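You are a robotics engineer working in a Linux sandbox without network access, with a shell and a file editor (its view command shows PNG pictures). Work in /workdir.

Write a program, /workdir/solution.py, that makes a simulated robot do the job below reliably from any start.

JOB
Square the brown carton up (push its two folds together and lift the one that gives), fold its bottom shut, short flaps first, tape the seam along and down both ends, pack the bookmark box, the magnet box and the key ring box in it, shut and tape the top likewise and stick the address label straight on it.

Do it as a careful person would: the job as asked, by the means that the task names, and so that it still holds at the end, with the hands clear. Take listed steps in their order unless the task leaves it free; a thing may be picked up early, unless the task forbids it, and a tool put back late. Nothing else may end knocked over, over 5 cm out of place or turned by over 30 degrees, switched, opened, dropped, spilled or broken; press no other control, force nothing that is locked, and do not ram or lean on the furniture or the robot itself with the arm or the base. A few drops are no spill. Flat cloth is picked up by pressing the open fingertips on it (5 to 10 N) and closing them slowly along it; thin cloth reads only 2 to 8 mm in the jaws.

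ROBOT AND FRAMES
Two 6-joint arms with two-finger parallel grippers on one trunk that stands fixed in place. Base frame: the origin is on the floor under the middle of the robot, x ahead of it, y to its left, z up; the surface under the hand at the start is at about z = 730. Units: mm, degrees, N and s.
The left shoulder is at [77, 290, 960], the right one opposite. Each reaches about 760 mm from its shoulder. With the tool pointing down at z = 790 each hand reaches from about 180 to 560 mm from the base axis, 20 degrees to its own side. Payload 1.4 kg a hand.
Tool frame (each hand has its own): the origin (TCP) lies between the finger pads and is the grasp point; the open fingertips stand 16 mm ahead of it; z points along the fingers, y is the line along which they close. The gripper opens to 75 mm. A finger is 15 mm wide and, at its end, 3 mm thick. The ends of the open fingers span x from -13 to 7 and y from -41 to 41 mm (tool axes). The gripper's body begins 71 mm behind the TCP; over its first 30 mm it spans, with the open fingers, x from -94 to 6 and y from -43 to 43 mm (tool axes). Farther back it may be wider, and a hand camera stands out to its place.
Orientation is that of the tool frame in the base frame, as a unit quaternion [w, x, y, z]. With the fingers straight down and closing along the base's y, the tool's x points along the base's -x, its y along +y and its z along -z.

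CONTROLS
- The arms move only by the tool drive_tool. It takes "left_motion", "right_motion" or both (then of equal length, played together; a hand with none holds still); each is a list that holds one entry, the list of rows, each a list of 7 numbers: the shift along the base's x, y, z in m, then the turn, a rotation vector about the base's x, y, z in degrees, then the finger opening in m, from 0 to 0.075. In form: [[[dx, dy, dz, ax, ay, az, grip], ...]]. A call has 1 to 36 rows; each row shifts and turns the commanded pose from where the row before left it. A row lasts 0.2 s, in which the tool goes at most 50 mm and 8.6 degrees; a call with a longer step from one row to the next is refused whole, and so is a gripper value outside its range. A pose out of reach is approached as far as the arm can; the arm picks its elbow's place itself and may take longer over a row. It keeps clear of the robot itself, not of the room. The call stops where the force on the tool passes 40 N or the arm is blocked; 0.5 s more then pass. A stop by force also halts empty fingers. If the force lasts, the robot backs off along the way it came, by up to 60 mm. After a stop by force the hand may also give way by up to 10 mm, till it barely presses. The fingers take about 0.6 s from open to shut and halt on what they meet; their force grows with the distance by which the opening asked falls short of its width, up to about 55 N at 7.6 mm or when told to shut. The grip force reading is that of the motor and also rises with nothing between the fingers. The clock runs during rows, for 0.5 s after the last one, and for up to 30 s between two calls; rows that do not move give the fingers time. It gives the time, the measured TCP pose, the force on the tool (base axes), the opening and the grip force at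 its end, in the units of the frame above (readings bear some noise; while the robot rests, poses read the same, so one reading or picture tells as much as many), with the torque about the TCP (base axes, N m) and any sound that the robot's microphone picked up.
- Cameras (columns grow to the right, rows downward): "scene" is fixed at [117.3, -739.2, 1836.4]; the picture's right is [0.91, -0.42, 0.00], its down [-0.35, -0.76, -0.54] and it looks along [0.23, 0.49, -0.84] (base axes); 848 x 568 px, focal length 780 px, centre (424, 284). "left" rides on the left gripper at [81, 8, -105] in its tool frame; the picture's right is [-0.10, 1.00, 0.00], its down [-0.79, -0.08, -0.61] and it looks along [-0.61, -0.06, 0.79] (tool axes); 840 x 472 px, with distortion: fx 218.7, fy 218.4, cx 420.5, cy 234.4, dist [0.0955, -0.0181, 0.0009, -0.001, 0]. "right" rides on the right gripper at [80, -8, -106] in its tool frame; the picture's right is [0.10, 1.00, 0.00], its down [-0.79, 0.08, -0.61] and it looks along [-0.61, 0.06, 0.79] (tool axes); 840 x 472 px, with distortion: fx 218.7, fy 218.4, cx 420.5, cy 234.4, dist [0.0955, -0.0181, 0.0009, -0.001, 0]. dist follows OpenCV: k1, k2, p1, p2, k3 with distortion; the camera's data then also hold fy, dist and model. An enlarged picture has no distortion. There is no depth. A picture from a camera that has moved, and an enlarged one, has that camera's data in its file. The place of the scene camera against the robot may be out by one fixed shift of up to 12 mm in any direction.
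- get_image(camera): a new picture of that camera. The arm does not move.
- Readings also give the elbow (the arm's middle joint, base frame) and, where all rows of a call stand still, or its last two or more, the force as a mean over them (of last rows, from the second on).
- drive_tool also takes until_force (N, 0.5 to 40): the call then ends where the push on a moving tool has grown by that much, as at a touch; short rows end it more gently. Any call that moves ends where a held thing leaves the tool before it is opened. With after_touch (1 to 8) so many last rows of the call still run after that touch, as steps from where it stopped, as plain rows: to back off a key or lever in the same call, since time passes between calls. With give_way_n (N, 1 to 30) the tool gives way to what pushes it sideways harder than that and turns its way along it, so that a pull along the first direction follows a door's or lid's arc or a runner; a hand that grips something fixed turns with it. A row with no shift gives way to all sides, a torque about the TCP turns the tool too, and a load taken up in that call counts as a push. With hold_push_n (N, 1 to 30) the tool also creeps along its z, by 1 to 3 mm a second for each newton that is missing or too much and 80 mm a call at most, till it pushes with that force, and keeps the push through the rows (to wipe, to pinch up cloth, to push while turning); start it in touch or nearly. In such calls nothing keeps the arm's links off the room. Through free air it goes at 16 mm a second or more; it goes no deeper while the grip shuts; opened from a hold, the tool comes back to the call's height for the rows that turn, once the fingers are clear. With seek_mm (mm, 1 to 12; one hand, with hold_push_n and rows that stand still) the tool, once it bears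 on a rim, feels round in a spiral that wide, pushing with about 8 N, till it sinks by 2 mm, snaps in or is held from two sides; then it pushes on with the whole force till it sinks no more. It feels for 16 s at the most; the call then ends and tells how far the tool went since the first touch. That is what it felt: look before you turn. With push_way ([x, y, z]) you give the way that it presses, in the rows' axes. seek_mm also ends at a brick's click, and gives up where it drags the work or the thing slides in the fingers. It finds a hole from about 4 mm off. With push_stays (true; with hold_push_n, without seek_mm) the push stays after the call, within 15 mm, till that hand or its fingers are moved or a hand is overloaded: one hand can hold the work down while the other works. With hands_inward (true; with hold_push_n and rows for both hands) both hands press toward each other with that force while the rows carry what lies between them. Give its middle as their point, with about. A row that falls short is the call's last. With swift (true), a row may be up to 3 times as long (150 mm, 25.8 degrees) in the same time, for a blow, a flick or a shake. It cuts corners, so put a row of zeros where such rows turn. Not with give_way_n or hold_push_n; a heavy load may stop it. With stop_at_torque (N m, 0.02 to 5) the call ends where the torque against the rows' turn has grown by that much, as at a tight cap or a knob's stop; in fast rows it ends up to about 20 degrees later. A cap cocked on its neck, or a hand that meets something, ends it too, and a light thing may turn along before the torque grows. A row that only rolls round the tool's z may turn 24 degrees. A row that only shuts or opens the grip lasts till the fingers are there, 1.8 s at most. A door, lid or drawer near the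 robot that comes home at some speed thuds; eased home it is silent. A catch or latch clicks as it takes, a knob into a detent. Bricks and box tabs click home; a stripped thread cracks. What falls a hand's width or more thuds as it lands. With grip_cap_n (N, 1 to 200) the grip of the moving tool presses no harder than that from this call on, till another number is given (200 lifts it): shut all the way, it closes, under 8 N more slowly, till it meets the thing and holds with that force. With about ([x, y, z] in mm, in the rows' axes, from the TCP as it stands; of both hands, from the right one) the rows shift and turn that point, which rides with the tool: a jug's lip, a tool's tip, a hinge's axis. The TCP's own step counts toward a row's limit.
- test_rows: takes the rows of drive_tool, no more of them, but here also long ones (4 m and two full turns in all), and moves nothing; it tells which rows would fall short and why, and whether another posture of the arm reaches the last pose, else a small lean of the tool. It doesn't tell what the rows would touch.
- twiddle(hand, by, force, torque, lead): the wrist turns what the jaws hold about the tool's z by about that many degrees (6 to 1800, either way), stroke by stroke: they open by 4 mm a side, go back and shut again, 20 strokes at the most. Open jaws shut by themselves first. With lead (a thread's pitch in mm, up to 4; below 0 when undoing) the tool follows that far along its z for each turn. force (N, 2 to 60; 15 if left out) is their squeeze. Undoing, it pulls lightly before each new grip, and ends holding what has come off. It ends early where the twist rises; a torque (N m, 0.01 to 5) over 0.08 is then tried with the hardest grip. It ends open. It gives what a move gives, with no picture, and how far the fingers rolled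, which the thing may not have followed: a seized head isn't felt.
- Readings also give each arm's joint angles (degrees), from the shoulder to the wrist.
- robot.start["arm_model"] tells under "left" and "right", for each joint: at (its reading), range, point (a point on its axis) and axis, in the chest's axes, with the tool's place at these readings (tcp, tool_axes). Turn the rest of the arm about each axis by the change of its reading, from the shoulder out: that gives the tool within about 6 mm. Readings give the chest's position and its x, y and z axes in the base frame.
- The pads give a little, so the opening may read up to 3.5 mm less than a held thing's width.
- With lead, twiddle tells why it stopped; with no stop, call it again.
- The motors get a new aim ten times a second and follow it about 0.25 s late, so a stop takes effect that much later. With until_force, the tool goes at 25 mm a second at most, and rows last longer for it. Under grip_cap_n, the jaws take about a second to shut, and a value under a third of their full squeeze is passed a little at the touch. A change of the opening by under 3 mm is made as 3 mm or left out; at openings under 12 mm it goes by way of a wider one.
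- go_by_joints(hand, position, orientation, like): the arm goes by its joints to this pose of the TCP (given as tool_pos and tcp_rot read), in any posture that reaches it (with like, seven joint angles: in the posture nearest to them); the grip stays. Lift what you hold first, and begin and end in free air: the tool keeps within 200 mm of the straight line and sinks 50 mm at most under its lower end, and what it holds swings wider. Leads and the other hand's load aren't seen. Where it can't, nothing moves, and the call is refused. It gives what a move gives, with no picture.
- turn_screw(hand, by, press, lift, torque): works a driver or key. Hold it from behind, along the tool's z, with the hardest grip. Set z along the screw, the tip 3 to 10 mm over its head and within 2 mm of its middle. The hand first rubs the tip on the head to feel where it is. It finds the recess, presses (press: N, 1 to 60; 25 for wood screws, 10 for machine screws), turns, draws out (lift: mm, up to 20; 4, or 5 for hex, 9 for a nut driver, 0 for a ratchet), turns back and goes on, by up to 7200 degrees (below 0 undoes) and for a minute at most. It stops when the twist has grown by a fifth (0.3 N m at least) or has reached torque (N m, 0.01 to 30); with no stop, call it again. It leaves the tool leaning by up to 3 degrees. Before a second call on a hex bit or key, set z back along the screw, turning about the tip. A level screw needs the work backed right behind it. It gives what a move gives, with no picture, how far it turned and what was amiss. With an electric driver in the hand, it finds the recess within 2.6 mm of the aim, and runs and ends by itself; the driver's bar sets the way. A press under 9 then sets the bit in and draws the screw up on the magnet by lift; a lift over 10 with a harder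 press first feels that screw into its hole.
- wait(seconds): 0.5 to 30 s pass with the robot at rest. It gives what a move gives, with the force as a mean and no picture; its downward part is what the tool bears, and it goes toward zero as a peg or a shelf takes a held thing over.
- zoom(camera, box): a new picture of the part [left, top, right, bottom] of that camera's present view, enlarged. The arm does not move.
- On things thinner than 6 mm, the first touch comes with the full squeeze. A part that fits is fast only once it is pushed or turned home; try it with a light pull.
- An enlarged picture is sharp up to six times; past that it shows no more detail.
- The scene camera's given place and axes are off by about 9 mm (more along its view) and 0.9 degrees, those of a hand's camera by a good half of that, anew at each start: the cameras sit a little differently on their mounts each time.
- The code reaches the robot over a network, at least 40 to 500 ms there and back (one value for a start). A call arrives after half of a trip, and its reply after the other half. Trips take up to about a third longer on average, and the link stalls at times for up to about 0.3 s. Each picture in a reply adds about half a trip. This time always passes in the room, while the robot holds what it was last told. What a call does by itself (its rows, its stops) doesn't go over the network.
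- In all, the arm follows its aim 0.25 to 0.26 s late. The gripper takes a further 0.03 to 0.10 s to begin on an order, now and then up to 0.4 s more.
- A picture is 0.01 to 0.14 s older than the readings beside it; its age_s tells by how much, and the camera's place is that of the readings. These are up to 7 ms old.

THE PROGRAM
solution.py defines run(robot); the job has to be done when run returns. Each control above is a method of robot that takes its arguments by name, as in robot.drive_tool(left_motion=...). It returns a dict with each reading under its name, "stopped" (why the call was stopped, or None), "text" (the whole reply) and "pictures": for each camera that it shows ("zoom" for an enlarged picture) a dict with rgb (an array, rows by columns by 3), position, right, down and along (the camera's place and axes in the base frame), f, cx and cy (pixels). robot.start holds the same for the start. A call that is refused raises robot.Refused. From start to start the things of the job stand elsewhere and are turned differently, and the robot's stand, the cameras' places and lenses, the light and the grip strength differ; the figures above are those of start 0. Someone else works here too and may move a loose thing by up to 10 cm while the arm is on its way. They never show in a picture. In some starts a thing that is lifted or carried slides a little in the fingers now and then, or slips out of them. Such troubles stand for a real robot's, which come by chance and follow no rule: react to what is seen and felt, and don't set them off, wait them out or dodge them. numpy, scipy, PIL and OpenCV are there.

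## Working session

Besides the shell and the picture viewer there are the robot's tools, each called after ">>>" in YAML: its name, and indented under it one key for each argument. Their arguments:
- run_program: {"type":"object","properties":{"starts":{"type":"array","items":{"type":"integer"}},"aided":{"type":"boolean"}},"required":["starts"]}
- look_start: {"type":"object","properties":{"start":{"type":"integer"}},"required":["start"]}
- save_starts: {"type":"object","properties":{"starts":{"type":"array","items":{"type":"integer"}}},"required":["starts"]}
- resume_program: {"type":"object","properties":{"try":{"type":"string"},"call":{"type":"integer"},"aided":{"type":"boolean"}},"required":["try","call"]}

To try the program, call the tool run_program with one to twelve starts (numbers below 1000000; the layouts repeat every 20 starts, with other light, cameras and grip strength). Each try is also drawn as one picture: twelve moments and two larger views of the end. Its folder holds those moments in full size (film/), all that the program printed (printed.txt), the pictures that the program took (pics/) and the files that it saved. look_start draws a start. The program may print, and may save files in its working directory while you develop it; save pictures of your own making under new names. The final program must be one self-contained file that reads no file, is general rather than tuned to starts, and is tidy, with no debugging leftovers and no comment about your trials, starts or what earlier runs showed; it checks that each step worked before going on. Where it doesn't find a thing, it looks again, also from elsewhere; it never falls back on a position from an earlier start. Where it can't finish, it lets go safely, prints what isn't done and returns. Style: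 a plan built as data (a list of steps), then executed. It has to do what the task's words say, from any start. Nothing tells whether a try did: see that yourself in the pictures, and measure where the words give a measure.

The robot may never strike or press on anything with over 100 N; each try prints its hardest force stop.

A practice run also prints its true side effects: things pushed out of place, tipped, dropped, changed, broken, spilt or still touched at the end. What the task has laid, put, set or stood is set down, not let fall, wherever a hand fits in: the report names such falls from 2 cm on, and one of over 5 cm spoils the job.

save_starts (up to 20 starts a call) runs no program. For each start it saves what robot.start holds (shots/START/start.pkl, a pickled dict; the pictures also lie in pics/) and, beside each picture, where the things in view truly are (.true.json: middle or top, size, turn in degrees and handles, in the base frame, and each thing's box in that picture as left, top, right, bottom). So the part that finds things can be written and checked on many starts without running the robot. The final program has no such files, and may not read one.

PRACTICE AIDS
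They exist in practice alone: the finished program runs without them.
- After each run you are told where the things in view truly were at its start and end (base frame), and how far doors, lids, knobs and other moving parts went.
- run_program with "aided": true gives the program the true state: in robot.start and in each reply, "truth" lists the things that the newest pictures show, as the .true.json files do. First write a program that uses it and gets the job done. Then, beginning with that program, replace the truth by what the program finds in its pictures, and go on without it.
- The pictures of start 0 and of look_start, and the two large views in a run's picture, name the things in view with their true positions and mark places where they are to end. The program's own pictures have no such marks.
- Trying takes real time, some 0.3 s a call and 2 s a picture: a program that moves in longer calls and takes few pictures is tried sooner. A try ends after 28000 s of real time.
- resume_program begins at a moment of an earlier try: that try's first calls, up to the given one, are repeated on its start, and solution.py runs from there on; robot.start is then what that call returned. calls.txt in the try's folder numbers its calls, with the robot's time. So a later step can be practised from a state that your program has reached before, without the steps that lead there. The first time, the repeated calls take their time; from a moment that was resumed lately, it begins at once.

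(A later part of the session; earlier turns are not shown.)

```bash
cd /workdir/dev; cat > ../fin/m_label.py <<'E'


# ---------------------------------------------------------------- the label

LABEL_PINCH = vec(-3, 0, 16)  # in the tool frame
LABEL_FREE = 94  # of its length stands out of the fingers
LABEL_ACROSS = 38  # from the seam to the label's middle
Hold = namedtuple("Hold", "skew side dip slope aside", defaults=(0,))
Hold.__doc__ = """How the label is held: the fingers' heading against it, the side of the camera, how far the fingers dip
at the feeder and over the carton, and how far the label's middle line passes beside them."""


def label_pinch(feeder, hold, depth):
    """The left fingers above and below the label's free end, so deep over it."""
    rotation = sideways(feeder.yaw + hold.skew, hold.dip, hold.side)
    point = feeder.at(20 - LABEL_HALF[0], 0, 0) + (depth - 20) * rz(feeder.yaw + hold.skew)[:, 0]
    return tip_at(point, rotation, 26.0, LABEL_PINCH)


def peeling(feeder, hold):
    aim = label_pinch(feeder, hold, 20).gripping(0.0)
    return [aim.moved(feeder.rotation @ (-back, 0, up)) for back, up in ((20, 5), (60, 15), (100, 35), (125, 70))]


def label_lay(carton, hold, along, up):
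    rotation = sideways(carton.yaw - 90 + hold.skew, hold.slope, hold.side)
    return tip_at(carton.at(LABEL_ACROSS - hold.aside, along, 52.7 + up), rotation, 0.0, LABEL_PINCH)


def laying(carton, hold):
    """The way down for the label: once its far end touches the carton, the fingers swing round that end."""
    swing = [cos_sin(share * (hold.slope + 5)) for share in (1, 1, 0.7)]
    spots = [(LABEL_FREE * c - LABEL_HALF[0], LABEL_FREE * s + up) for (c, s), up in zip(swing, (45, 15, 0))]
    return [label_lay(carton, hold, *spot) for spot in (*spots, (LABEL_FREE - LABEL_HALF[0], 8))]


def leaving(carton, hold):
    return [label_lay(carton, hold, *spot).gripping(14.0) for spot in ((82, 8), (150, 50))]


def dab(carton, tool, along, up=0, across=0):
    return tip_at(carton.at(LABEL_ACROSS + across, along, 52.7 + up), tool)


def dabbing_tool(job, hold, floor=-math.inf):
    def moments(tool):
        return [{RIGHT: dab(job.carton, tool, -70, 70)}, {RIGHT: dab(job.carton, tool, 42, 0, 20)},
                {RIGHT: dab(job.carton, tool, -15), LEFT: laying(job.carton, hold)[-1]}]
    return best_tool(job, (job.carton.yaw + 30, 25, -30), moments, floor)


def label_hold(job, floor=-math.inf):
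    """The way of holding the label that suits both the feeder and the carton, and the margin."""
    feeder, carton = job.things[FEEDER], job.carton

    def score(hold, low):
        taking = [label_pinch(feeder, hold, -35), label_pinch(feeder, hold, 20), *peeling(feeder, hold)]
        least = job.rig.ease([{LEFT: aim} for aim in taking], [FEEDER], max(low, floor))
        if least > max(low, floor):
            moments = [{LEFT: aim, "at": carton} for aim in laying(carton, hold)[::3] + leaving(carton, hold)]
            least = min(least, 4 + job.rig.ease(moments, [CARTON]))
        return least

    holds = (Hold(*values, dip, slope) for dip, slope in ((15, 20), (22, 20), (22, 27), (30, 27))
             for values in nearest_first(both_ways(12, 3), (1, -1)))
    return best(holds, score, 12)


def make_way(job):
    """Slides the shut carton to where the label can be fetched and stuck on, unless it stands there."""
    job.find(FEEDER, LEFT)
    job.find(CARTON, RIGHT)

    def score(place, floor):
        if job.space(place, CARTON) < min(15, job.space(job.carton, CARTON)) or not slide_way(job, place):
            return -5
        with job.supposing(CARTON, place):
            hold, least = label_hold(job, floor)
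            return min(least, dabbing_tool(job, hold, floor)[1]) if least > floor else least

    for _ in range(3):
        if score(job.carton, 5) > 5:
            return
        moves = nearest_first(both_ways(25, 3), range(0, -200, -25), both_ways(12, 3))
        drag(job, choose((job.carton.placed(job.carton.centre + (x, y, 0), job.carton.yaw + yaw) for x, y, yaw in moves),
                         score, "fetch the label", enough=10))


def take_label(job):
    rig = job.rig
    make_way(job)
    job.park(RIGHT)
    hold = job.hold = label_hold(job)[0]
    job.approach(FEEDER, {LEFT: label_pinch(job.things[FEEDER], hold, -35).up(25)})
    feeder = job.things[FEEDER]
    rig.move({LEFT: label_pinch(feeder, hold, -25)})
    rig.settle(LEFT)
    rig.move({LEFT: label_pinch(feeder, hold, 20)}, speed=10)
    rig.settle(LEFT)
    rig.grip([LEFT], 0.0)
    job.things[LABEL] = Label(feeder.centre, feeder.rotation)
    job.take(LEFT, LABEL, label_pinch(feeder, hold._replace(dip=0), 20), 0)
    rig.move(*({LEFT: aim} for aim in peeling(feeder, hold)), speed=8)


def sight_label(job):
    """Makes sure that the label is in the fingers, and measures how it lies there."""
    try:
        job.sight_load(LEFT, [RIGHT])
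    except Trouble:
        print("label not seen")
    return job.hold


def lay_label(job):
    """Lays the label on the carton with the left hand, tacks it with the right, and lets go."""
    rig = job.rig
    tool = dabbing_tool(job, job.hold)[0]
    job.approach(CARTON, {RIGHT: dab(job.carton, tool, -70, 70)}, leeway=30)
    rig.travel({LEFT: laying(job.carton, job.hold)[0]})
    carton, hold = job.carton, sight_label(job)
    for aim in laying(carton, hold)[1:]:
        rig.move({LEFT: aim}, speed=6)
        rig.settle(LEFT)
    rig.move({RIGHT: dab(carton, tool, -40, 25)})
    rig.settle(RIGHT)
    for along in (-40, -15):
        rig.move({RIGHT: dab(carton, tool, along, 12)}, {RIGHT: dab(carton, tool, along).pushing(-5 * UP)}, speed=4)
    job.leave(LEFT, Label(carton.at(LABEL_ACROSS, 0, 53), carton.rotation @ rz(-90)))
    rig.grip([LEFT], 14.0)
    drawn, gone = leaving(carton, hold)
    rig.move({LEFT: drawn}, speed=5, loose=True)
    rig.move({LEFT: gone, RIGHT: dab(carton, tool, -15, 50)})


def stick_label(job):
    if LABEL not in job.things:
        if LEFT not in job.loads:
            take_label(job)
        lay_label(job)


def press_label(job):
    """Presses the label down all over."""
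    rig = job.rig
    job.park(LEFT)
    tool = dabbing_tool(job, job.hold)[0]
    job.approach(CARTON, {RIGHT: dab(job.carton, tool, -70, 70)})
    finger = partial(dab, job.carton, tool)
    for along, across in ((15, 0), (42, -20), (42, 20), (-42, 20), (-42, -20)):
        over = {RIGHT: finger(along, 14, across)}
        rig.move(over, speed=15)
        rig.move({RIGHT: finger(along, 0, across).pushing(-6 * UP)}, over, speed=5)
    rig.move({RIGHT: finger(-40, 80)})


def check_label(job):
    carton = job.carton
    job.park(LEFT)
    views = [job.view_from(RIGHT, carton.at(-90, -90, 260), carton.at(LABEL_ACROSS, 0, 53))]
    job.accept(CARTON, locate(carton, views, ROBOT_BODY, NEARBY))
    label = Label(job.carton.at(LABEL_ACROSS, 0, 53), job.carton.rotation @ rz(-90))
    if not job.accept(LABEL, locate(label, views, ROBOT_BODY, {"x": 28, "y": 28, "yaw": 24})):
        raise Trouble("the label is not seen on the carton")
    if abs(wrap(job.things[LABEL].yaw - label.yaw)) > 8:
        raise Trouble("the label is askew")
E
sed -n '80,200p' hook.py
```

```text
    try:
        if name == CARTON:
            W = np.array([T[n + ' wall']['centre'] for n in ('left', 'right', 'back') if n + ' wall' in T], float)
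            M = np.array([thing.at(*thing.wall(s)[0]) for s in SIDES]); E = M[cdist(W, M).argmin(1)] - W
            return f'err{E.mean(0).round().astype(int).tolist()}~{np.abs(E - E.mean(0)).max():.0f} sh{thing.shear:.0f} fl{np.round(thing.flaps).astype(int).tolist()}'
        t = T[{GUN: 'teal tape gun', FEEDER: 'address label'}.get(name, name)]
        return f'err{(thing.centre - t["centre"]).round().astype(int).tolist()} {wrap(thing.yaw - t["yaw"], 0, 90):.1f}'
    except Exception as e: return '?'
def _acc(self, name, fit, *a):
    ok = _accept(self, name, fit, *a); t = fit.thing
    log(f'  see {name.split()[0]} p{SPY[0].pics} m{fit.match:.2f}/{fit.seen} {t.centre.round().astype(int).tolist()} y{t.yaw:.0f} {truth_error(name, t, SPY[0].truth)}'.replace(', ', ','), '' if ok else 'REJECTED')
    if not globals().get('DRY'): dump(dict(name=name, fit=fit, things=self.things, pics=SPY[0].pics, models={h: self.rig[h].model for h in HANDS}), f'fit{SPY[0].pics:03d}.pkl') if SPY[0].pics > 25 or RESUME else None
    return ok
Job.accept = _acc
RESUME = globals().get('RESUME'); STOP = globals().get('STOP', 999); TRIES = globals().get('DEV_TRIES', TRIES)
def print(*a): log('PRINT', *a)
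_attempt, _run, _Job = attempt, run, Job
def attempt(job, step):
    if job.rig.heard: log('HEARD', *job.rig.heard); job.rig.heard.clear()
    k = [id(s) for s in PLAN].index(id(step)); first = RESUME[0] if RESUME else 0
    if k < first or k > STOP: return True
    t = time.process_time(); log(f'== {k} {step.words}')
    try: ok = _attempt(job, step)
    except Exception: log(traceback.format_exc()[-900:]); raise
    log(f'== {k} {"done" if ok else "FAILED"} call {SPY[0].n + (RESUME[2] if RESUME else 0)} cpu {time.process_time() - t:.0f}')
    if ok: dump(job, f'state{k + 1:02d}_{SPY[0].n + (RESUME[2] if RESUME else 0)}.pkl')
    return ok
def run(robot):
    global Job
    robot = spy(robot)
    if RESUME:
        job = undump(zlib.decompress(base64.b64decode(RESUME[1]))); RIG[:] = [job.rig]; Job = lambda robot: job; upgrade(job)
        if globals().get('PATCH'): PATCH(job)
    _run(robot)
```

```bash
cd /workdir/dev; python3 - <<'E'
from ed import sub
sub('f','CARTON, GUN, FEEDER = "carton", "tape gun", "label feeder"','CARTON, GUN, FEEDER, LABEL = "carton", "tape gun", "label feeder", "label"')
sub('f','''        self.tints = self.gun_home = None
''','''        self.tints = self.gun_home = self.hold = None
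''')
sub('m','pushing(-5 * UP)','pushing(-6 * UP)')
sub('z','''    Step("stick the label on", stick_label),
''','''    Step("stick the label on", stick_label),
    Step("press it down", press_label),
    Step("check the label", check_label),
''')
sub('z','def free_hands(job):','def free_hands(job, keep=()):')
sub('z','''    for hand in list(job.loads):
        put_back''','''    for hand in [hand for hand, load in job.loads.items() if load.name not in keep]:
        put_back''')
sub('z','''    free_hands(job)
    if job.gun_home''','''    free_hands(job, [LABEL])
    if job.gun_home''')
sub('j','*(Stop(125, height, 50, LEFT_END, 6) for height in (-14, -28, -44))','*(Stop(125, height, 50, LEFT_END, 5 - 0.09 * height) for height in (-14, -28, -44))')
sub('j','(0, 1.5, -16)','(0, 1.5, -18)')
s=open('hook.py').read()
s=s.replace("FEEDER: 'address label'}","FEEDER: 'address label', LABEL: 'address label'}").replace("dict(fold_force=17,","dict(hold=None, fold_force=17,")
open('hook.py','w').write(s)
E
time A=1 ./D 1 24
```

```text
0 ok 461c 100p 12s
1 ok 460c 100p 32s
2 ok 471c 104p 11s
3 ok 474c 102p 26s
4 ok 464c 98p 12s
5 ok 460c 100p 27s [15l feeder -0 move_box]
6 ok 475c 102p 24s
7 ok 451c 96p 11s
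8 ok 460c 100p 12s
9 ok 488c 110p 26s
10 ok 451c 96p 11s
11 ok 461c 100p 11s
12 ok 460c 100p 11s
13 ok 464c 98p 11s
14 ok 473c 102p 11s
15 ok 446c 98p 11s
16 ok 483c 106p 13s [1l feeder 4 lift_off]
17 FAIL 21 Blocked('no free way for the right hand') stick_label:3091 lay_label:3070 approach:1658 travel:618 445c 99p 11s lttgr:36@440,-620,35 mttg:24 otc:20@420,-170,0 stc:59 stc:78 stcu:20 stcu:20 ftsf:41@380,-80,0 ttc:21@410,-100,46 ttco:16@400,-50,78 stcu:20 stcu:20 ftsf:45@380,-80,0 ttc:19@410,-120,46 ftl:12@410,-170,46 stc:61 stc:104
18 ok 488c 110p 28s
19 ok 423c 92p 11s
real	2m59.099s
user	5m22.780s
sys	0m0.180s
```

```bash
cd /workdir/dev; python3 - <<'E'
from ed import sub
sub('m','''    job.approach(CARTON, {RIGHT: dab(job.carton, tool, -70, 70)}, leeway=30)
    rig.travel({LEFT: laying(job.carton, job.hold)[0]})
''','''    rig.travel({LEFT: laying(job.carton, job.hold)[0], RIGHT: dab(job.carton, tool, -70, 70)})
    job.approach(CARTON, {RIGHT: rig[RIGHT].aim})
''')
E
python3 dry3.py 21 24 17 5 1; ./bld
```

```text
17 ok 60c 14p 1s
5 ok 50c 10p 1s
1 ok 50c 10p 1s
```

>>> run_program:
  starts: [20,21,22,25,27,30,33,39]
  aided: true

```text
start 20: the program ran to its end; ended at 1349 s after 751 calls; force stops 0; side effects: none; picture: runs/097_start20/film.png
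truly, at the start (base frame, mm): brown carton middle [374.0, -142.0, 732.0], turned -74.0 degrees; bookmark box middle [524.0, 173.0, 742.0], turned 14.0 degrees; brown carton inside top [332.0, -154.0, 813.0], turned -74.0 degrees; magnet box middle [499.0, 50.0, 746.0], turned -18.0 degrees; key ring box middle [341.0, 78.0, 744.0], turned -61.0 degrees; address label middle [680.0, 113.0, 805.0], turned -113.0 degrees; brown carton front bottom flap middle [287.0, -167.0, 732.0], turned to 0.0 degrees (shut 90.0, open 0.0); brown carton left bottom flap middle [282.0, -136.0, 738.0], turned to 0.0 degrees (shut 90.0, open 0.0); brown carton left wall middle [366.0, -113.0, 738.0], turned to 2.0 degrees (shut 90.0, open 0.0); brown carton back bottom flap middle [330.0, -320.0, 741.0], turned to 0.0 degrees (shut 90.0, open 0.0); brown carton back wall middle [418.0, -295.0, 741.0], turned to 178.0 degrees (shut 90.0, open 0.0); brown carton left top flap middle [450.0, -89.0, 738.0], turned to 0.0 degrees (shut 90.0, open 0.0); brown carton right bottom flap middle [342.0, -348.0, 735.0], turned to -0.0 degrees (shut 90.0, open 0.0); brown carton front top flap middle [462.0, -116.0, 732.0], turned to 0.0 degrees (shut 90.0, open 0.0); brown carton right wall middle [427.0, -324.0, 735.0], turned to 2.0 degrees (shut 90.0, open 0.0); brown carton back top flap middle [506.0, -270.0, 741.0], turned to 0.0 degrees (shut 90.0, open 0.0)
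truly, at the end (base frame, mm): brown carton middle [479.0, -35.0, 782.0], turned -39.0 degrees; address label middle [455.0, -79.0, 835.0], turned -132.0 degrees; teal tape gun middle [531.0, -550.0, 759.0], turned 21.0 degrees; chipboard gift tag middle [170.0, 640.0, 761.0], turned 6.0 degrees; chipboard gift tag middle [340.0, 640.0, 761.0], turned -7.0 degrees; brown carton right top flap middle [485.0, -146.0, 829.0], turned to 90.0 degrees (shut 90.0, open 0.0); brown carton right wall middle [517.0, -170.0, 782.0], turned to 87.7 degrees (shut 90.0, open 0.0); ink pad middle [50.0, 770.0, 768.0], turned 90.0 degrees; brown carton back wall middle [381.0, -166.0, 782.0], turned to 92.3 degrees (shut 90.0, open 0.0); brown carton back top flap middle [407.0, -135.0, 833.0], turned to 90.2 degrees (shut 90.0, open 0.0); kitchen scale middle [310.0, 810.0, 769.0], turned 0.0 degrees; leaflet middle [732.0, -204.0, 863.0], turned -89.0 degrees
truly, parts that move: brown carton front bottom flap turns from 90 (shut) to 0 (open) degrees: 0 at the start, -1.6 to 90.3 on the way, 90 at the end; brown carton left bottom flap turns from 90 (shut) to 0 (open) degrees: 0 at the start, -0.1 to 130.3 on the way, 89.7 at the end; brown carton left wall turns from 90 (shut) to 0 (open) degrees: 2 at the start, 2 to 131.4 on the way, 87.7 at the end; brown carton back bottom flap turns from 90 (shut) to 0 (open) degrees: 0 at the start, -9.6 to 90.3 on the way, 90 at the end; brown carton back wall turns from 90 (shut) to 0 (open) degrees: 178 at the start, 48.6 to 178 on the way, 92.3 at the end; brown carton left top flap turns from 90 (shut) to 0 (open) degrees: 0 at the start, -0.6 to 126.6 on the way, 90 at the end; brown carton right bottom flap turns from 90 (shut) to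 0 (open) degrees: -0 at the start, -0 to 130.2 on the way, 89.7 at the end; brown carton front top flap turns from 90 (shut) to 0 (open) degrees: 0 at the start, -2.6 to 90.3 on the way, 90.3 at the end

start 21: the program ran to its end; ended at 803 s after 422 calls; force stops 3, the hardest at 53 N; side effects: none; picture: runs/097_start21/film.png
truly, at the start (base frame, mm): brown carton middle [322.0, -190.0, 732.0], turned -129.0 degrees; bookmark box middle [321.0, 203.0, 742.0], turned 0.0 degrees; brown carton inside top [287.0, -163.0, 813.0], turned -129.0 degrees; magnet box middle [349.0, 119.0, 746.0], turned -173.0 degrees; key ring box middle [222.0, 60.0, 744.0], turned 163.0 degrees; address label middle [516.0, 87.0, 805.0], turned -108.0 degrees; brown carton left wall middle [341.0, -167.0, 738.0], turned to 2.0 degrees (shut 90.0, open 0.0); brown carton left top flap middle [409.0, -222.0, 738.0], turned to 0.0 degrees (shut 90.0, open 0.0); brown carton left bottom flap middle [272.0, -112.0, 738.0], turned to 0.0 degrees (shut 90.0, open 0.0); brown carton front top flap middle [393.0, -248.0, 732.0], turned to 0.0 degrees (shut 90.0, open 0.0); brown carton front bottom flap middle [250.0, -133.0, 732.0], turned to 0.0 degrees (shut 90.0, open 0.0); leaflet middle [592.0, -245.0, 863.0], turned -90.0 degrees; brown carton back wall middle [222.0, -315.0, 741.0], turned to 178.0 degrees (shut 90.0, open 0.0); brown carton back top flap middle [293.0, -372.0, 741.0], turned to 0.0 degrees (shut 90.0, open 0.0); brown carton back bottom flap middle [151.0, -258.0, 741.0], turned to 0.0 degrees (shut 90.0, open 0.0); brown carton right wall middle [203.0, -339.0, 735.0], turned to 2.0 degrees (shut 90.0, open 0.0)
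truly, at the end (base frame, mm): brown carton middle [258.0, -150.0, 861.0], turned -63.0 degrees; bookmark box middle [321.0, 203.0, 742.0], turned 0.0 degrees; brown carton inside top [330.0, -112.0, 906.0], turned -63.0 degrees; key ring box middle [236.0, 315.0, 774.0], turned 180.0 degrees; teal tape gun middle [355.0, -612.0, 759.0], turned 36.0 degrees; brown carton front bottom flap middle [294.0, -131.0, 912.0], turned to 90.2 degrees (shut 90.0, open 0.0); brown carton right top flap middle [382.0, -214.0, 774.0], turned to -0.0 degrees (shut 90.0, open 0.0); brown carton front top flap middle [259.0, -149.0, 770.0], turned to 1.6 degrees (shut 90.0, open 0.0)
truly, parts that move: brown carton left wall turns from 90 (shut) to 0 (open) degrees: 2 at the start, 2 to 131.7 on the way, 88.1 at the end; brown carton left top flap turns from 90 (shut) to 0 (open) degrees: 0 at the start, -0.6 to 0 on the way, -0.6 at the end; brown carton left bottom flap turns from 90 (shut) to 0 (open) degrees: 0 at the start, -0.2 to 127.7 on the way, 90 at the end; brown carton front top flap turns from 90 (shut) to 0 (open) degrees: 0 at the start, -3.6 to 3.4 on the way, 1.6 at the end; brown carton front bottom flap turns from 90 (shut) to 0 (open) degrees: 0 at the start, -0.7 to 90.3 on the way, 90.2 at the end; brown carton back wall turns from 90 (shut) to 0 (open) degrees: 178 at the start, 48.3 to 178 on the way, 91.9 at the end; brown carton back top flap turns from 90 (shut) to 0 (open) degrees: 0 at the start, -0.8 to 6.4 on the way, 1.1 at the end; brown carton back bottom flap turns from 90 (shut) to 0 (open) degrees: 0 at the start, -9.4 to 90.3 on the way, 90.3 at the end

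start 22: the program ran to its end; ended at 1407 s after 732 calls; force stops 0; side effects: none; picture: runs/097_start22/film.png
truly, at the start (base frame, mm): brown carton middle [471.0, -127.0, 732.0], turned -101.0 degrees; bookmark box middle [405.0, 201.0, 742.0], turned -27.0 degrees; brown carton inside top [427.0, -119.0, 813.0], turned -101.0 degrees; magnet box middle [498.0, 89.0, 746.0], turned 7.0 degrees; key ring box middle [310.0, 8.0, 744.0], turned -177.0 degrees; address label middle [671.0, 44.0, 805.0], turned -61.0 degrees; chipboard gift tag middle [340.0, 590.0, 761.0], turned -7.0 degrees; brown carton front bottom flap middle [381.0, -110.0, 732.0], turned to 0.0 degrees (shut 90.0, open 0.0); brown carton left bottom flap middle [391.0, -81.0, 738.0], turned to 0.0 degrees (shut 90.0, open 0.0); brown carton back bottom flap middle [351.0, -267.0, 741.0], turned to 0.0 degrees (shut 90.0, open 0.0); kitchen scale tare button middle [365.0, 674.0, 779.0], slid to -0.0 (shut 0.0, open 2.0); brown carton left wall middle [476.0, -98.0, 738.0], turned to 2.0 degrees (shut 90.0, open 0.0); brown carton back wall middle [441.0, -284.0, 741.0], turned to 178.0 degrees (shut 90.0, open 0.0); brown carton right bottom flap middle [350.0, -298.0, 735.0], turned to -0.0 degrees (shut 90.0, open 0.0); chipboard gift tag middle [170.0, 590.0, 761.0], turned 6.0 degrees; brown carton right wall middle [436.0, -314.0, 735.0], turned to 2.0 degrees (shut 90.0, open 0.0)
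truly, at the end (base frame, mm): brown carton middle [480.0, -71.0, 782.0], turned -38.0 degrees; address label middle [472.0, -119.0, 835.0], turned -127.0 degrees; teal tape gun middle [483.0, -528.0, 759.0], turned 5.0 degrees; chipboard gift tag middle [340.0, 590.0, 761.0], turned -7.0 degrees; brown carton right top flap middle [488.0, -182.0, 829.0], turned to 90.0 degrees (shut 90.0, open 0.0); brown carton back wall middle [385.0, -204.0, 782.0], turned to 92.1 degrees (shut 90.0, open 0.0); brown carton back top flap middle [410.0, -172.0, 833.0], turned to 90.2 degrees (shut 90.0, open 0.0); brown carton right wall middle [521.0, -206.0, 782.0], turned to 87.9 degrees (shut 90.0, open 0.0); leaflet middle [773.0, -368.0, 863.0], turned -86.0 degrees; brown carton back bottom flap middle [410.0, -172.0, 732.0], turned to 90.0 degrees (shut 90.0, open 0.0); brown carton front top flap middle [456.0, -103.0, 833.0], turned to 90.3 degrees (shut 90.0, open 0.0); brown carton left top flap middle [377.0, -93.0, 829.0], turned to 90.0 degrees (shut 90.0, open 0.0)
truly, parts that move: brown carton front bottom flap turns from 90 (shut) to 0 (open) degrees: 0 at the start, -1.5 to 90.3 on the way, 90 at the end; brown carton left bottom flap turns from 90 (shut) to 0 (open) degrees: 0 at the start, -0.1 to 129 on the way, 89.7 at the end; brown carton back bottom flap turns from 90 (shut) to 0 (open) degrees: 0 at the start, -9.7 to 90.3 on the way, 90 at the end; kitchen scale tare button slides from 0 (shut) to 2 (open) mm: -0 at the start, -0 to -0 on the way, -0 at the end; brown carton left wall turns from 90 (shut) to 0 (open) degrees: 2 at the start, 2 to 111.9 on the way, 87.9 at the end; brown carton back wall turns from 90 (shut) to 0 (open) degrees: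 178 at the start, 68.1 to 178 on the way, 92.1 at the end; brown carton right bottom flap turns from 90 (shut) to 0 (open) degrees: -0 at the start, -0.2 to 130.4 on the way, 89.7 at the end; brown carton right wall turns from 90 (shut) to 0 (open) degrees: 2 at the start, 2 to 111.9 on the way, 87.9 at the end

start 25: the program ran to its end; ended at 1505 s after 761 calls; force stops 0; side effects: none; picture: runs/097_start25/film.png
truly, at the start (base frame, mm): brown carton middle [334.0, -268.0, 732.0], turned -97.0 degrees; bookmark box middle [234.0, -16.0, 742.0], turned 101.0 degrees; brown carton inside top [290.0, -263.0, 813.0], turned -97.0 degrees; magnet box middle [324.0, -22.0, 746.0], turned 102.0 degrees; key ring box middle [281.0, 121.0, 744.0], turned 172.0 degrees; address label middle [431.0, 93.0, 805.0], turned -87.0 degrees; brown carton left bottom flap middle [251.0, -227.0, 738.0], turned to 0.0 degrees (shut 90.0, open 0.0); brown carton left wall middle [338.0, -239.0, 738.0], turned to 2.0 degrees (shut 90.0, open 0.0); brown carton front bottom flap middle [243.0, -257.0, 732.0], turned to 0.0 degrees (shut 90.0, open 0.0); brown carton left top flap middle [425.0, -250.0, 738.0], turned to 0.0 degrees (shut 90.0, open 0.0); brown carton front top flap middle [425.0, -280.0, 732.0], turned to 0.0 degrees (shut 90.0, open 0.0); label feeder middle [457.0, 94.0, 767.0], turned -87.0 degrees; brown carton back bottom flap middle [223.0, -415.0, 741.0], turned to 0.0 degrees (shut 90.0, open 0.0); brown carton back wall middle [313.0, -427.0, 741.0], turned to 178.0 degrees (shut 90.0, open 0.0); brown carton right bottom flap middle [223.0, -446.0, 735.0], turned to -0.0 degrees (shut 90.0, open 0.0); brown carton right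 wall middle [309.0, -457.0, 735.0], turned to 2.0 degrees (shut 90.0, open 0.0)
truly, at the end (base frame, mm): brown carton middle [454.0, -108.0, 782.0], turned -53.0 degrees; address label middle [423.0, -138.0, 835.0], turned -141.0 degrees; teal tape gun middle [368.0, -656.0, 759.0], turned 3.0 degrees; chipboard gift tag middle [240.0, 540.0, 761.0], turned -7.0 degrees; kitchen scale middle [210.0, 710.0, 769.0], turned 0.0 degrees; ink pad middle [-50.0, 670.0, 768.0], turned 90.0 degrees; brown carton right wall middle [459.0, -249.0, 782.0], turned to 87.6 degrees (shut 90.0, open 0.0); brown carton right top flap middle [433.0, -218.0, 829.0], turned to 90.0 degrees (shut 90.0, open 0.0); brown carton back wall middle [328.0, -212.0, 782.0], turned to 92.4 degrees (shut 90.0, open 0.0); brown carton back top flap middle [360.0, -188.0, 833.0], turned to 90.2 degrees (shut 90.0, open 0.0)
truly, parts that move: brown carton left bottom flap turns from 90 (shut) to 0 (open) degrees: 0 at the start, 0 to 127.4 on the way, 89.7 at the end; brown carton left wall turns from 90 (shut) to 0 (open) degrees: 2 at the start, 2 to 130.9 on the way, 87.6 at the end; brown carton front bottom flap turns from 90 (shut) to 0 (open) degrees: 0 at the start, -0.8 to 90.3 on the way, 90 at the end; brown carton left top flap turns from 90 (shut) to 0 (open) degrees: 0 at the start, -1.5 to 125.7 on the way, 90 at the end; brown carton front top flap turns from 90 (shut) to 0 (open) degrees: 0 at the start, -1 to 90.3 on the way, 90.3 at the end; brown carton back bottom flap turns from 90 (shut) to 0 (open) degrees: 0 at the start, -8.1 to 90.3 on the way, 90 at the end; brown carton back wall turns from 90 (shut) to 0 (open) degrees: 178 at the start, 49.1 to 178 on the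 way, 92.4 at the end; brown carton right bottom flap turns from 90 (shut) to 0 (open) degrees: -0 at the start, -0 to 130.1 on the way, 89.7 at the end

start 27: the program ran to its end; ended at 1440 s after 783 calls; force stops 0; side effects: none; picture: runs/097_start27/film.png
truly, at the start (base frame, mm): brown carton middle [443.0, -89.0, 732.0], turned -87.0 degrees; bookmark box middle [459.0, 279.0, 742.0], turned 51.0 degrees; brown carton inside top [399.0, -92.0, 813.0], turned -87.0 degrees; magnet box middle [523.0, 127.0, 746.0], turned 24.0 degrees; key ring box middle [373.0, 126.0, 744.0], turned -145.0 degrees; address label middle [695.0, 114.0, 805.0], turned -94.0 degrees; brown carton left bottom flap middle [354.0, -64.0, 738.0], turned to 0.0 degrees (shut 90.0, open 0.0); brown carton front bottom flap middle [352.0, -94.0, 732.0], turned to 0.0 degrees (shut 90.0, open 0.0); brown carton left wall middle [441.0, -59.0, 738.0], turned to 2.0 degrees (shut 90.0, open 0.0); brown carton back bottom flap middle [361.0, -254.0, 741.0], turned to 0.0 degrees (shut 90.0, open 0.0); brown carton right bottom flap middle [367.0, -284.0, 735.0], turned to -0.0 degrees (shut 90.0, open 0.0); brown carton back wall middle [452.0, -249.0, 741.0], turned to 178.0 degrees (shut 90.0, open 0.0); brown carton right wall middle [454.0, -279.0, 735.0], turned to 2.0 degrees (shut 90.0, open 0.0); brown carton left top flap middle [529.0, -54.0, 738.0], turned to 0.0 degrees (shut 90.0, open 0.0); brown carton front top flap middle [534.0, -84.0, 732.0], turned to 0.0 degrees (shut 90.0, open 0.0); brown carton back top flap middle [544.0, -243.0, 741.0], turned to 0.0 degrees (shut 90.0, open 0.0)
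truly, at the end (base frame, mm): brown carton middle [485.0, -30.0, 782.0], turned -37.0 degrees; address label middle [469.0, -71.0, 835.0], turned -128.0 degrees; teal tape gun middle [448.0, -502.0, 759.0], turned 3.0 degrees; brown carton back wall middle [392.0, -165.0, 782.0], turned to 92.3 degrees (shut 90.0, open 0.0); brown carton back top flap middle [417.0, -133.0, 833.0], turned to 90.2 degrees (shut 90.0, open 0.0); brown carton right top flap middle [495.0, -142.0, 829.0], turned to 90.0 degrees (shut 90.0, open 0.0); brown carton right wall middle [529.0, -165.0, 782.0], turned to 87.7 degrees (shut 90.0, open 0.0); brown carton back bottom flap middle [417.0, -133.0, 732.0], turned to 90.0 degrees (shut 90.0, open 0.0); brown carton front top flap middle [461.0, -63.0, 833.0], turned to 90.3 degrees (shut 90.0, open 0.0); brown carton left top flap middle [383.0, -54.0, 829.0], turned to 90.0 degrees (shut 90.0, open 0.0)
truly, parts that move: brown carton left bottom flap turns from 90 (shut) to 0 (open) degrees: 0 at the start, -0.8 to 126.6 on the way, 89.7 at the end; brown carton front bottom flap turns from 90 (shut) to 0 (open) degrees: 0 at the start, -1.5 to 90.3 on the way, 90 at the end; brown carton left wall turns from 90 (shut) to 0 (open) degrees: 2 at the start, 2 to 131.1 on the way, 87.7 at the end; brown carton back bottom flap turns from 90 (shut) to 0 (open) degrees: 0 at the start, -10.4 to 90.3 on the way, 90 at the end; brown carton right bottom flap turns from 90 (shut) to 0 (open) degrees: -0 at the start, -0 to 128.6 on the way, 89.7 at the end; brown carton back wall turns from 90 (shut) to 0 (open) degrees: 178 at the start, 48.9 to 178 on the way, 92.3 at the end; brown carton right wall turns from 90 (shut) to 0 (open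) degrees: 2 at the start, 2 to 131.1 on the way, 87.7 at the end; brown carton left top flap turns from 90 (shut) to 0 (open) degrees: 0 at the start, -0.3 to 125.3 on the way, 90 at the end

start 30: the program ran to its end; ended at 1257 s after 749 calls; force stops 0; side effects: none; picture: runs/097_start30/film.png
truly, at the start (base frame, mm): brown carton middle [400.0, -120.0, 732.0], turned -90.0 degrees; bookmark box middle [436.0, 136.0, 742.0], turned 145.0 degrees; brown carton inside top [355.0, -120.0, 813.0], turned -90.0 degrees; magnet box middle [589.0, -16.0, 746.0], turned -102.0 degrees; key ring box middle [295.0, 158.0, 744.0], turned -82.0 degrees; address label middle [575.0, 120.0, 805.0], turned -90.0 degrees; brown carton front bottom flap middle [309.0, -120.0, 732.0], turned to 0.0 degrees (shut 90.0, open 0.0); brown carton left bottom flap middle [313.0, -90.0, 738.0], turned to 0.0 degrees (shut 90.0, open 0.0); brown carton left wall middle [400.0, -90.0, 738.0], turned to 2.0 degrees (shut 90.0, open 0.0); brown carton back bottom flap middle [309.0, -280.0, 741.0], turned to 0.0 degrees (shut 90.0, open 0.0); brown carton back wall middle [400.0, -280.0, 741.0], turned to 178.0 degrees (shut 90.0, open 0.0); brown carton left top flap middle [487.0, -90.0, 738.0], turned to 0.0 degrees (shut 90.0, open 0.0); brown carton front top flap middle [491.0, -120.0, 732.0], turned to 0.0 degrees (shut 90.0, open 0.0); brown carton right bottom flap middle [313.0, -310.0, 735.0], turned to -0.0 degrees (shut 90.0, open 0.0); brown carton right wall middle [400.0, -310.0, 735.0], turned to 2.0 degrees (shut 90.0, open 0.0); brown carton back top flap middle [491.0, -280.0, 741.0], turned to 0.0 degrees (shut 90.0, open 0.0)
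truly, at the end (base frame, mm): address label middle [463.0, -69.0, 835.0], turned -135.0 degrees; teal tape gun middle [437.0, -530.0, 759.0], turned 11.0 degrees; chipboard gift tag middle [290.0, 640.0, 761.0], turned -7.0 degrees; brown carton back wall middle [374.0, -153.0, 782.0], turned to 92.4 degrees (shut 90.0, open 0.0); brown carton right top flap middle [478.0, -140.0, 829.0], turned to 90.0 degrees (shut 90.0, open 0.0); brown carton back top flap middle [401.0, -123.0, 833.0], turned to 90.2 degrees (shut 90.0, open 0.0); brown carton right wall middle [509.0, -167.0, 782.0], turned to 87.6 degrees (shut 90.0, open 0.0)
truly, parts that move: brown carton front bottom flap turns from 90 (shut) to 0 (open) degrees: 0 at the start, 0 to 90.3 on the way, 90 at the end; brown carton left bottom flap turns from 90 (shut) to 0 (open) degrees: 0 at the start, -0.1 to 125.9 on the way, 89.7 at the end; brown carton left wall turns from 90 (shut) to 0 (open) degrees: 2 at the start, 2 to 131.4 on the way, 87.6 at the end; brown carton back bottom flap turns from 90 (shut) to 0 (open) degrees: 0 at the start, -11.4 to 90.3 on the way, 90 at the end; brown carton back wall turns from 90 (shut) to 0 (open) degrees: 178 at the start, 48.6 to 178 on the way, 92.4 at the end; brown carton left top flap turns from 90 (shut) to 0 (open) degrees: 0 at the start, -0.2 to 127.3 on the way, 90 at the end; brown carton front top flap turns from 90 (shut) to 0 (open) degrees: 0 at the start, -2.2 to 90.3 on the way, 90.3 at the end; brown carton right bottom flap turns from 90 (shut) to 0 (open) degrees: -0 at the start, -0 to 128.6 on the way, 89.7 at the end

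start 33: the program ran to its end; ended at 1066 s after 622 calls; force stops 0; side effects: none; picture: runs/097_start33/film.png
truly, at the start (base frame, mm): brown carton middle [468.0, -160.0, 732.0], turned -92.0 degrees; bookmark box middle [372.0, 143.0, 742.0], turned 117.0 degrees; brown carton inside top [423.0, -159.0, 813.0], turned -92.0 degrees; magnet box middle [497.0, 58.0, 746.0], turned -57.0 degrees; key ring box middle [341.0, -5.0, 744.0], turned -145.0 degrees; address label middle [607.0, 124.0, 805.0], turned -86.0 degrees; chipboard gift tag middle [340.0, 590.0, 761.0], turned -7.0 degrees; brown carton left bottom flap middle [382.0, -127.0, 738.0], turned to 0.0 degrees (shut 90.0, open 0.0); brown carton front bottom flap middle [377.0, -157.0, 732.0], turned to 0.0 degrees (shut 90.0, open 0.0); brown carton left wall middle [469.0, -130.0, 738.0], turned to 2.0 degrees (shut 90.0, open 0.0); kitchen scale tare button middle [365.0, 674.0, 779.0], slid to -0.0 (shut 0.0, open 2.0); brown carton back bottom flap middle [371.0, -317.0, 741.0], turned to 0.0 degrees (shut 90.0, open 0.0); brown carton back wall middle [462.0, -320.0, 741.0], turned to 178.0 degrees (shut 90.0, open 0.0); brown carton left top flap middle [556.0, -133.0, 738.0], turned to 0.0 degrees (shut 90.0, open 0.0); brown carton front top flap middle [559.0, -163.0, 732.0], turned to 0.0 degrees (shut 90.0, open 0.0); kitchen scale middle [310.0, 760.0, 769.0], turned 0.0 degrees
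truly, at the end (base frame, mm): brown carton middle [376.0, -77.0, 782.0], turned 23.0 degrees; magnet box middle [433.0, -93.0, 753.0], turned 23.0 degrees; address label middle [607.0, 124.0, 805.0], turned -86.0 degrees; brown carton back top flap middle [434.0, -231.0, 874.0], turned to -1.3 degrees (shut 90.0, open 0.0); brown carton left top flap middle [336.0, -184.0, 847.0], turned to 64.4 degrees (shut 90.0, open 0.0); teal tape gun middle [458.0, -609.0, 759.0], turned 36.0 degrees; brown carton left wall middle [302.0, -197.0, 782.0], turned to 92.2 degrees (shut 90.0, open 0.0); brown carton back wall middle [434.0, -230.0, 782.0], turned to 87.8 degrees (shut 90.0, open 0.0)
truly, parts that move: brown carton left bottom flap turns from 90 (shut) to 0 (open) degrees: 0 at the start, -0.1 to 129.7 on the way, 89.7 at the end; brown carton front bottom flap turns from 90 (shut) to 0 (open) degrees: 0 at the start, -2.5 to 90.3 on the way, 90 at the end; brown carton left wall turns from 90 (shut) to 0 (open) degrees: 2 at the start, 2 to 130.9 on the way, 92.2 at the end; kitchen scale tare button slides from 0 (shut) to 2 (open) mm: -0 at the start, -0 to -0 on the way, -0 at the end; brown carton back bottom flap turns from 90 (shut) to 0 (open) degrees: 0 at the start, -9.8 to 90.3 on the way, 90 at the end; brown carton back wall turns from 90 (shut) to 0 (open) degrees: 178 at the start, 49.1 to 178 on the way, 87.8 at the end; brown carton left top flap turns from 90 (shut) to 0 (open) degrees: 0 at the start, -0.3 to 125.4 on the way, 64.4 at the end; brown carton front top flap turns from 90 (shut) to 0 (open) degrees: 0 at the start, -2.7 to 18 on the way, 5.8 at the end

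start 39: the program ran to its end; ended at 1219 s after 724 calls; force stops 0; side effects: none; picture: runs/097_start39/film.png
truly, at the start (base frame, mm): bookmark box middle [525.0, 237.0, 742.0], turned -41.0 degrees; brown carton inside top [489.0, -94.0, 813.0], turned -119.0 degrees; magnet box middle [524.0, 88.0, 746.0], turned -44.0 degrees; key ring box middle [384.0, 143.0, 744.0], turned 32.0 degrees; address label middle [690.0, 154.0, 805.0], turned -67.0 degrees; brown carton back bottom flap middle [370.0, -211.0, 741.0], turned to 0.0 degrees (shut 90.0, open 0.0); brown carton right bottom flap middle [358.0, -239.0, 735.0], turned to -0.0 degrees (shut 90.0, open 0.0); brown carton front bottom flap middle [448.0, -71.0, 732.0], turned to 0.0 degrees (shut 90.0, open 0.0); brown carton left bottom flap middle [466.0, -47.0, 738.0], turned to 0.0 degrees (shut 90.0, open 0.0); brown carton back wall middle [449.0, -255.0, 741.0], turned to 178.0 degrees (shut 90.0, open 0.0); brown carton right wall middle [434.0, -282.0, 735.0], turned to 2.0 degrees (shut 90.0, open 0.0); brown carton left wall middle [542.0, -90.0, 738.0], turned to 2.0 degrees (shut 90.0, open 0.0); brown carton back top flap middle [529.0, -300.0, 741.0], turned to 0.0 degrees (shut 90.0, open 0.0); brown carton right top flap middle [511.0, -325.0, 735.0], turned to -0.0 degrees (shut 90.0, open 0.0); brown carton front top flap middle [607.0, -161.0, 732.0], turned to 0.0 degrees (shut 90.0, open 0.0); brown carton left top flap middle [619.0, -133.0, 738.0], turned to 0.0 degrees (shut 90.0, open 0.0)
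truly, at the end (base frame, mm): brown carton middle [483.0, -37.0, 782.0], turned -42.0 degrees; address label middle [451.0, -80.0, 835.0], turned -137.0 degrees; teal tape gun middle [675.0, -532.0, 759.0], turned 2.0 degrees; chipboard gift tag middle [220.0, 640.0, 761.0], turned 6.0 degrees; chipboard gift tag middle [390.0, 640.0, 761.0], turned -7.0 degrees; brown carton right wall middle [510.0, -172.0, 782.0], turned to 90.8 degrees (shut 90.0, open 0.0); brown carton right top flap middle [480.0, -144.0, 829.0], turned to 90.0 degrees (shut 90.0, open 0.0); kitchen scale tare button middle [415.0, 724.0, 779.0], slid to -0.0 (shut 0.0, open 2.0); brown carton back top flap middle [399.0, -126.0, 833.0], turned to 89.9 degrees (shut 90.0, open 0.0); brown carton back wall middle [371.0, -156.0, 782.0], turned to 89.2 degrees (shut 90.0, open 0.0); leaflet middle [859.0, -196.0, 863.0], turned -96.0 degrees; kitchen scale middle [360.0, 810.0, 769.0], turned 0.0 degrees
truly, parts that move: brown carton back bottom flap turns from 90 (shut) to 0 (open) degrees: 0 at the start, -10.7 to 90.3 on the way, 90 at the end; brown carton right bottom flap turns from 90 (shut) to 0 (open) degrees: -0 at the start, -0 to 131.9 on the way, 89.7 at the end; brown carton front bottom flap turns from 90 (shut) to 0 (open) degrees: 0 at the start, -1.2 to 90.3 on the way, 90 at the end; brown carton left bottom flap turns from 90 (shut) to 0 (open) degrees: 0 at the start, 0 to 129.4 on the way, 89.7 at the end; brown carton back wall turns from 90 (shut) to 0 (open) degrees: 178 at the start, 49.5 to 178 on the way, 89.2 at the end; brown carton right wall turns from 90 (shut) to 0 (open) degrees: 2 at the start, 2 to 130.5 on the way, 90.8 at the end; brown carton left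 wall turns from 90 (shut) to 0 (open) degrees: 2 at the start, 2 to 130.5 on the way, 90.8 at the end; brown carton back top flap turns from 90 (shut) to 0 (open) degrees: 0 at the start, -8.1 to 90 on the way, 89.9 at the end
```

```bash
cd /workdir/dev; ./S 097; cat S
```

```text
097_start20: last step 24 done cpu 85 rej 3
097_start21: last step 8 FAILED cpu 85 rej 8
    Trying to tape the bottom: right hand out of reach, approached as far as the arm can: row 1 (row 1: the arm would meet the other arm.
    Trying to tape the bottom: stopped in row 6 (left hand): the force on the tool passed its limit at 48 N (the readings are from after the stop).
    Trying to tape the bottom: stopped in row 6 (left hand): the force on the tool passed its limit at 53 N (the readings are from after the stop).
    Trying to tape the bottom: stopped in row 6 (left hand): the force on the tool passed its limit at 53 N (the readings are from after the stop).
097_start22: last step 24 done cpu 85 rej 2
    About to pack the key ring box: the key ring box has moved.
097_start25: last step 24 done cpu 108 rej 10
097_start27: last step 24 done cpu 84 rej 0
097_start30: last step 24 done cpu 83 rej 4
    Trying to stand it on its bottom: left hand out of reach, approached as far as the arm can: row 1 (row 1: the arm can't take that pose from this posture.
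    About to pack the bookmark box: the bookmark box has moved.
097_start33: last step 18 FAILED cpu 90 rej 7
    About to fold the top's long flaps: the carton has moved.
    Trying to fold the top's long flaps: left hand out of reach, approached as far as the arm can: row 20 (row 20: the arm would meet the robot's body.
    Trying to fold the top's long flaps: no free way for the left hand.
    Trying to fold the top's long flaps: no free way for the left hand.
    Trying to fold the top's long flaps: no free way for the left hand.
097_start39: last step 24 done cpu 80 rej 3
    Trying to fold the top's short flaps: the carton gives way instead of its flaps.
#!/bin/bash
# S RUN : one-line summaries of all tries of a run number (and later ones)
for d in $(ls -d /workdir/runs/* | awk -F/ -v n=$1 '{split($4,a,"_"); if (a[1]+0>=n+0) print}'); do
echo "$(basename $d): last step $(grep -E '^== [0-9]+ (done|FAILED)' $d/log.txt | tail -1 | cut -d' ' -f2,3) cpu $(grep -E '^== .* cpu' $d/log.txt | awk '{s+=$NF} END {print s}') rej $(grep -c REJECTED $d/log.txt)"; grep -E "^PRINT (Trying|About|Back)|Error" $d/log.txt | cut -c7-170 | sed 's/^/    /'; done
```

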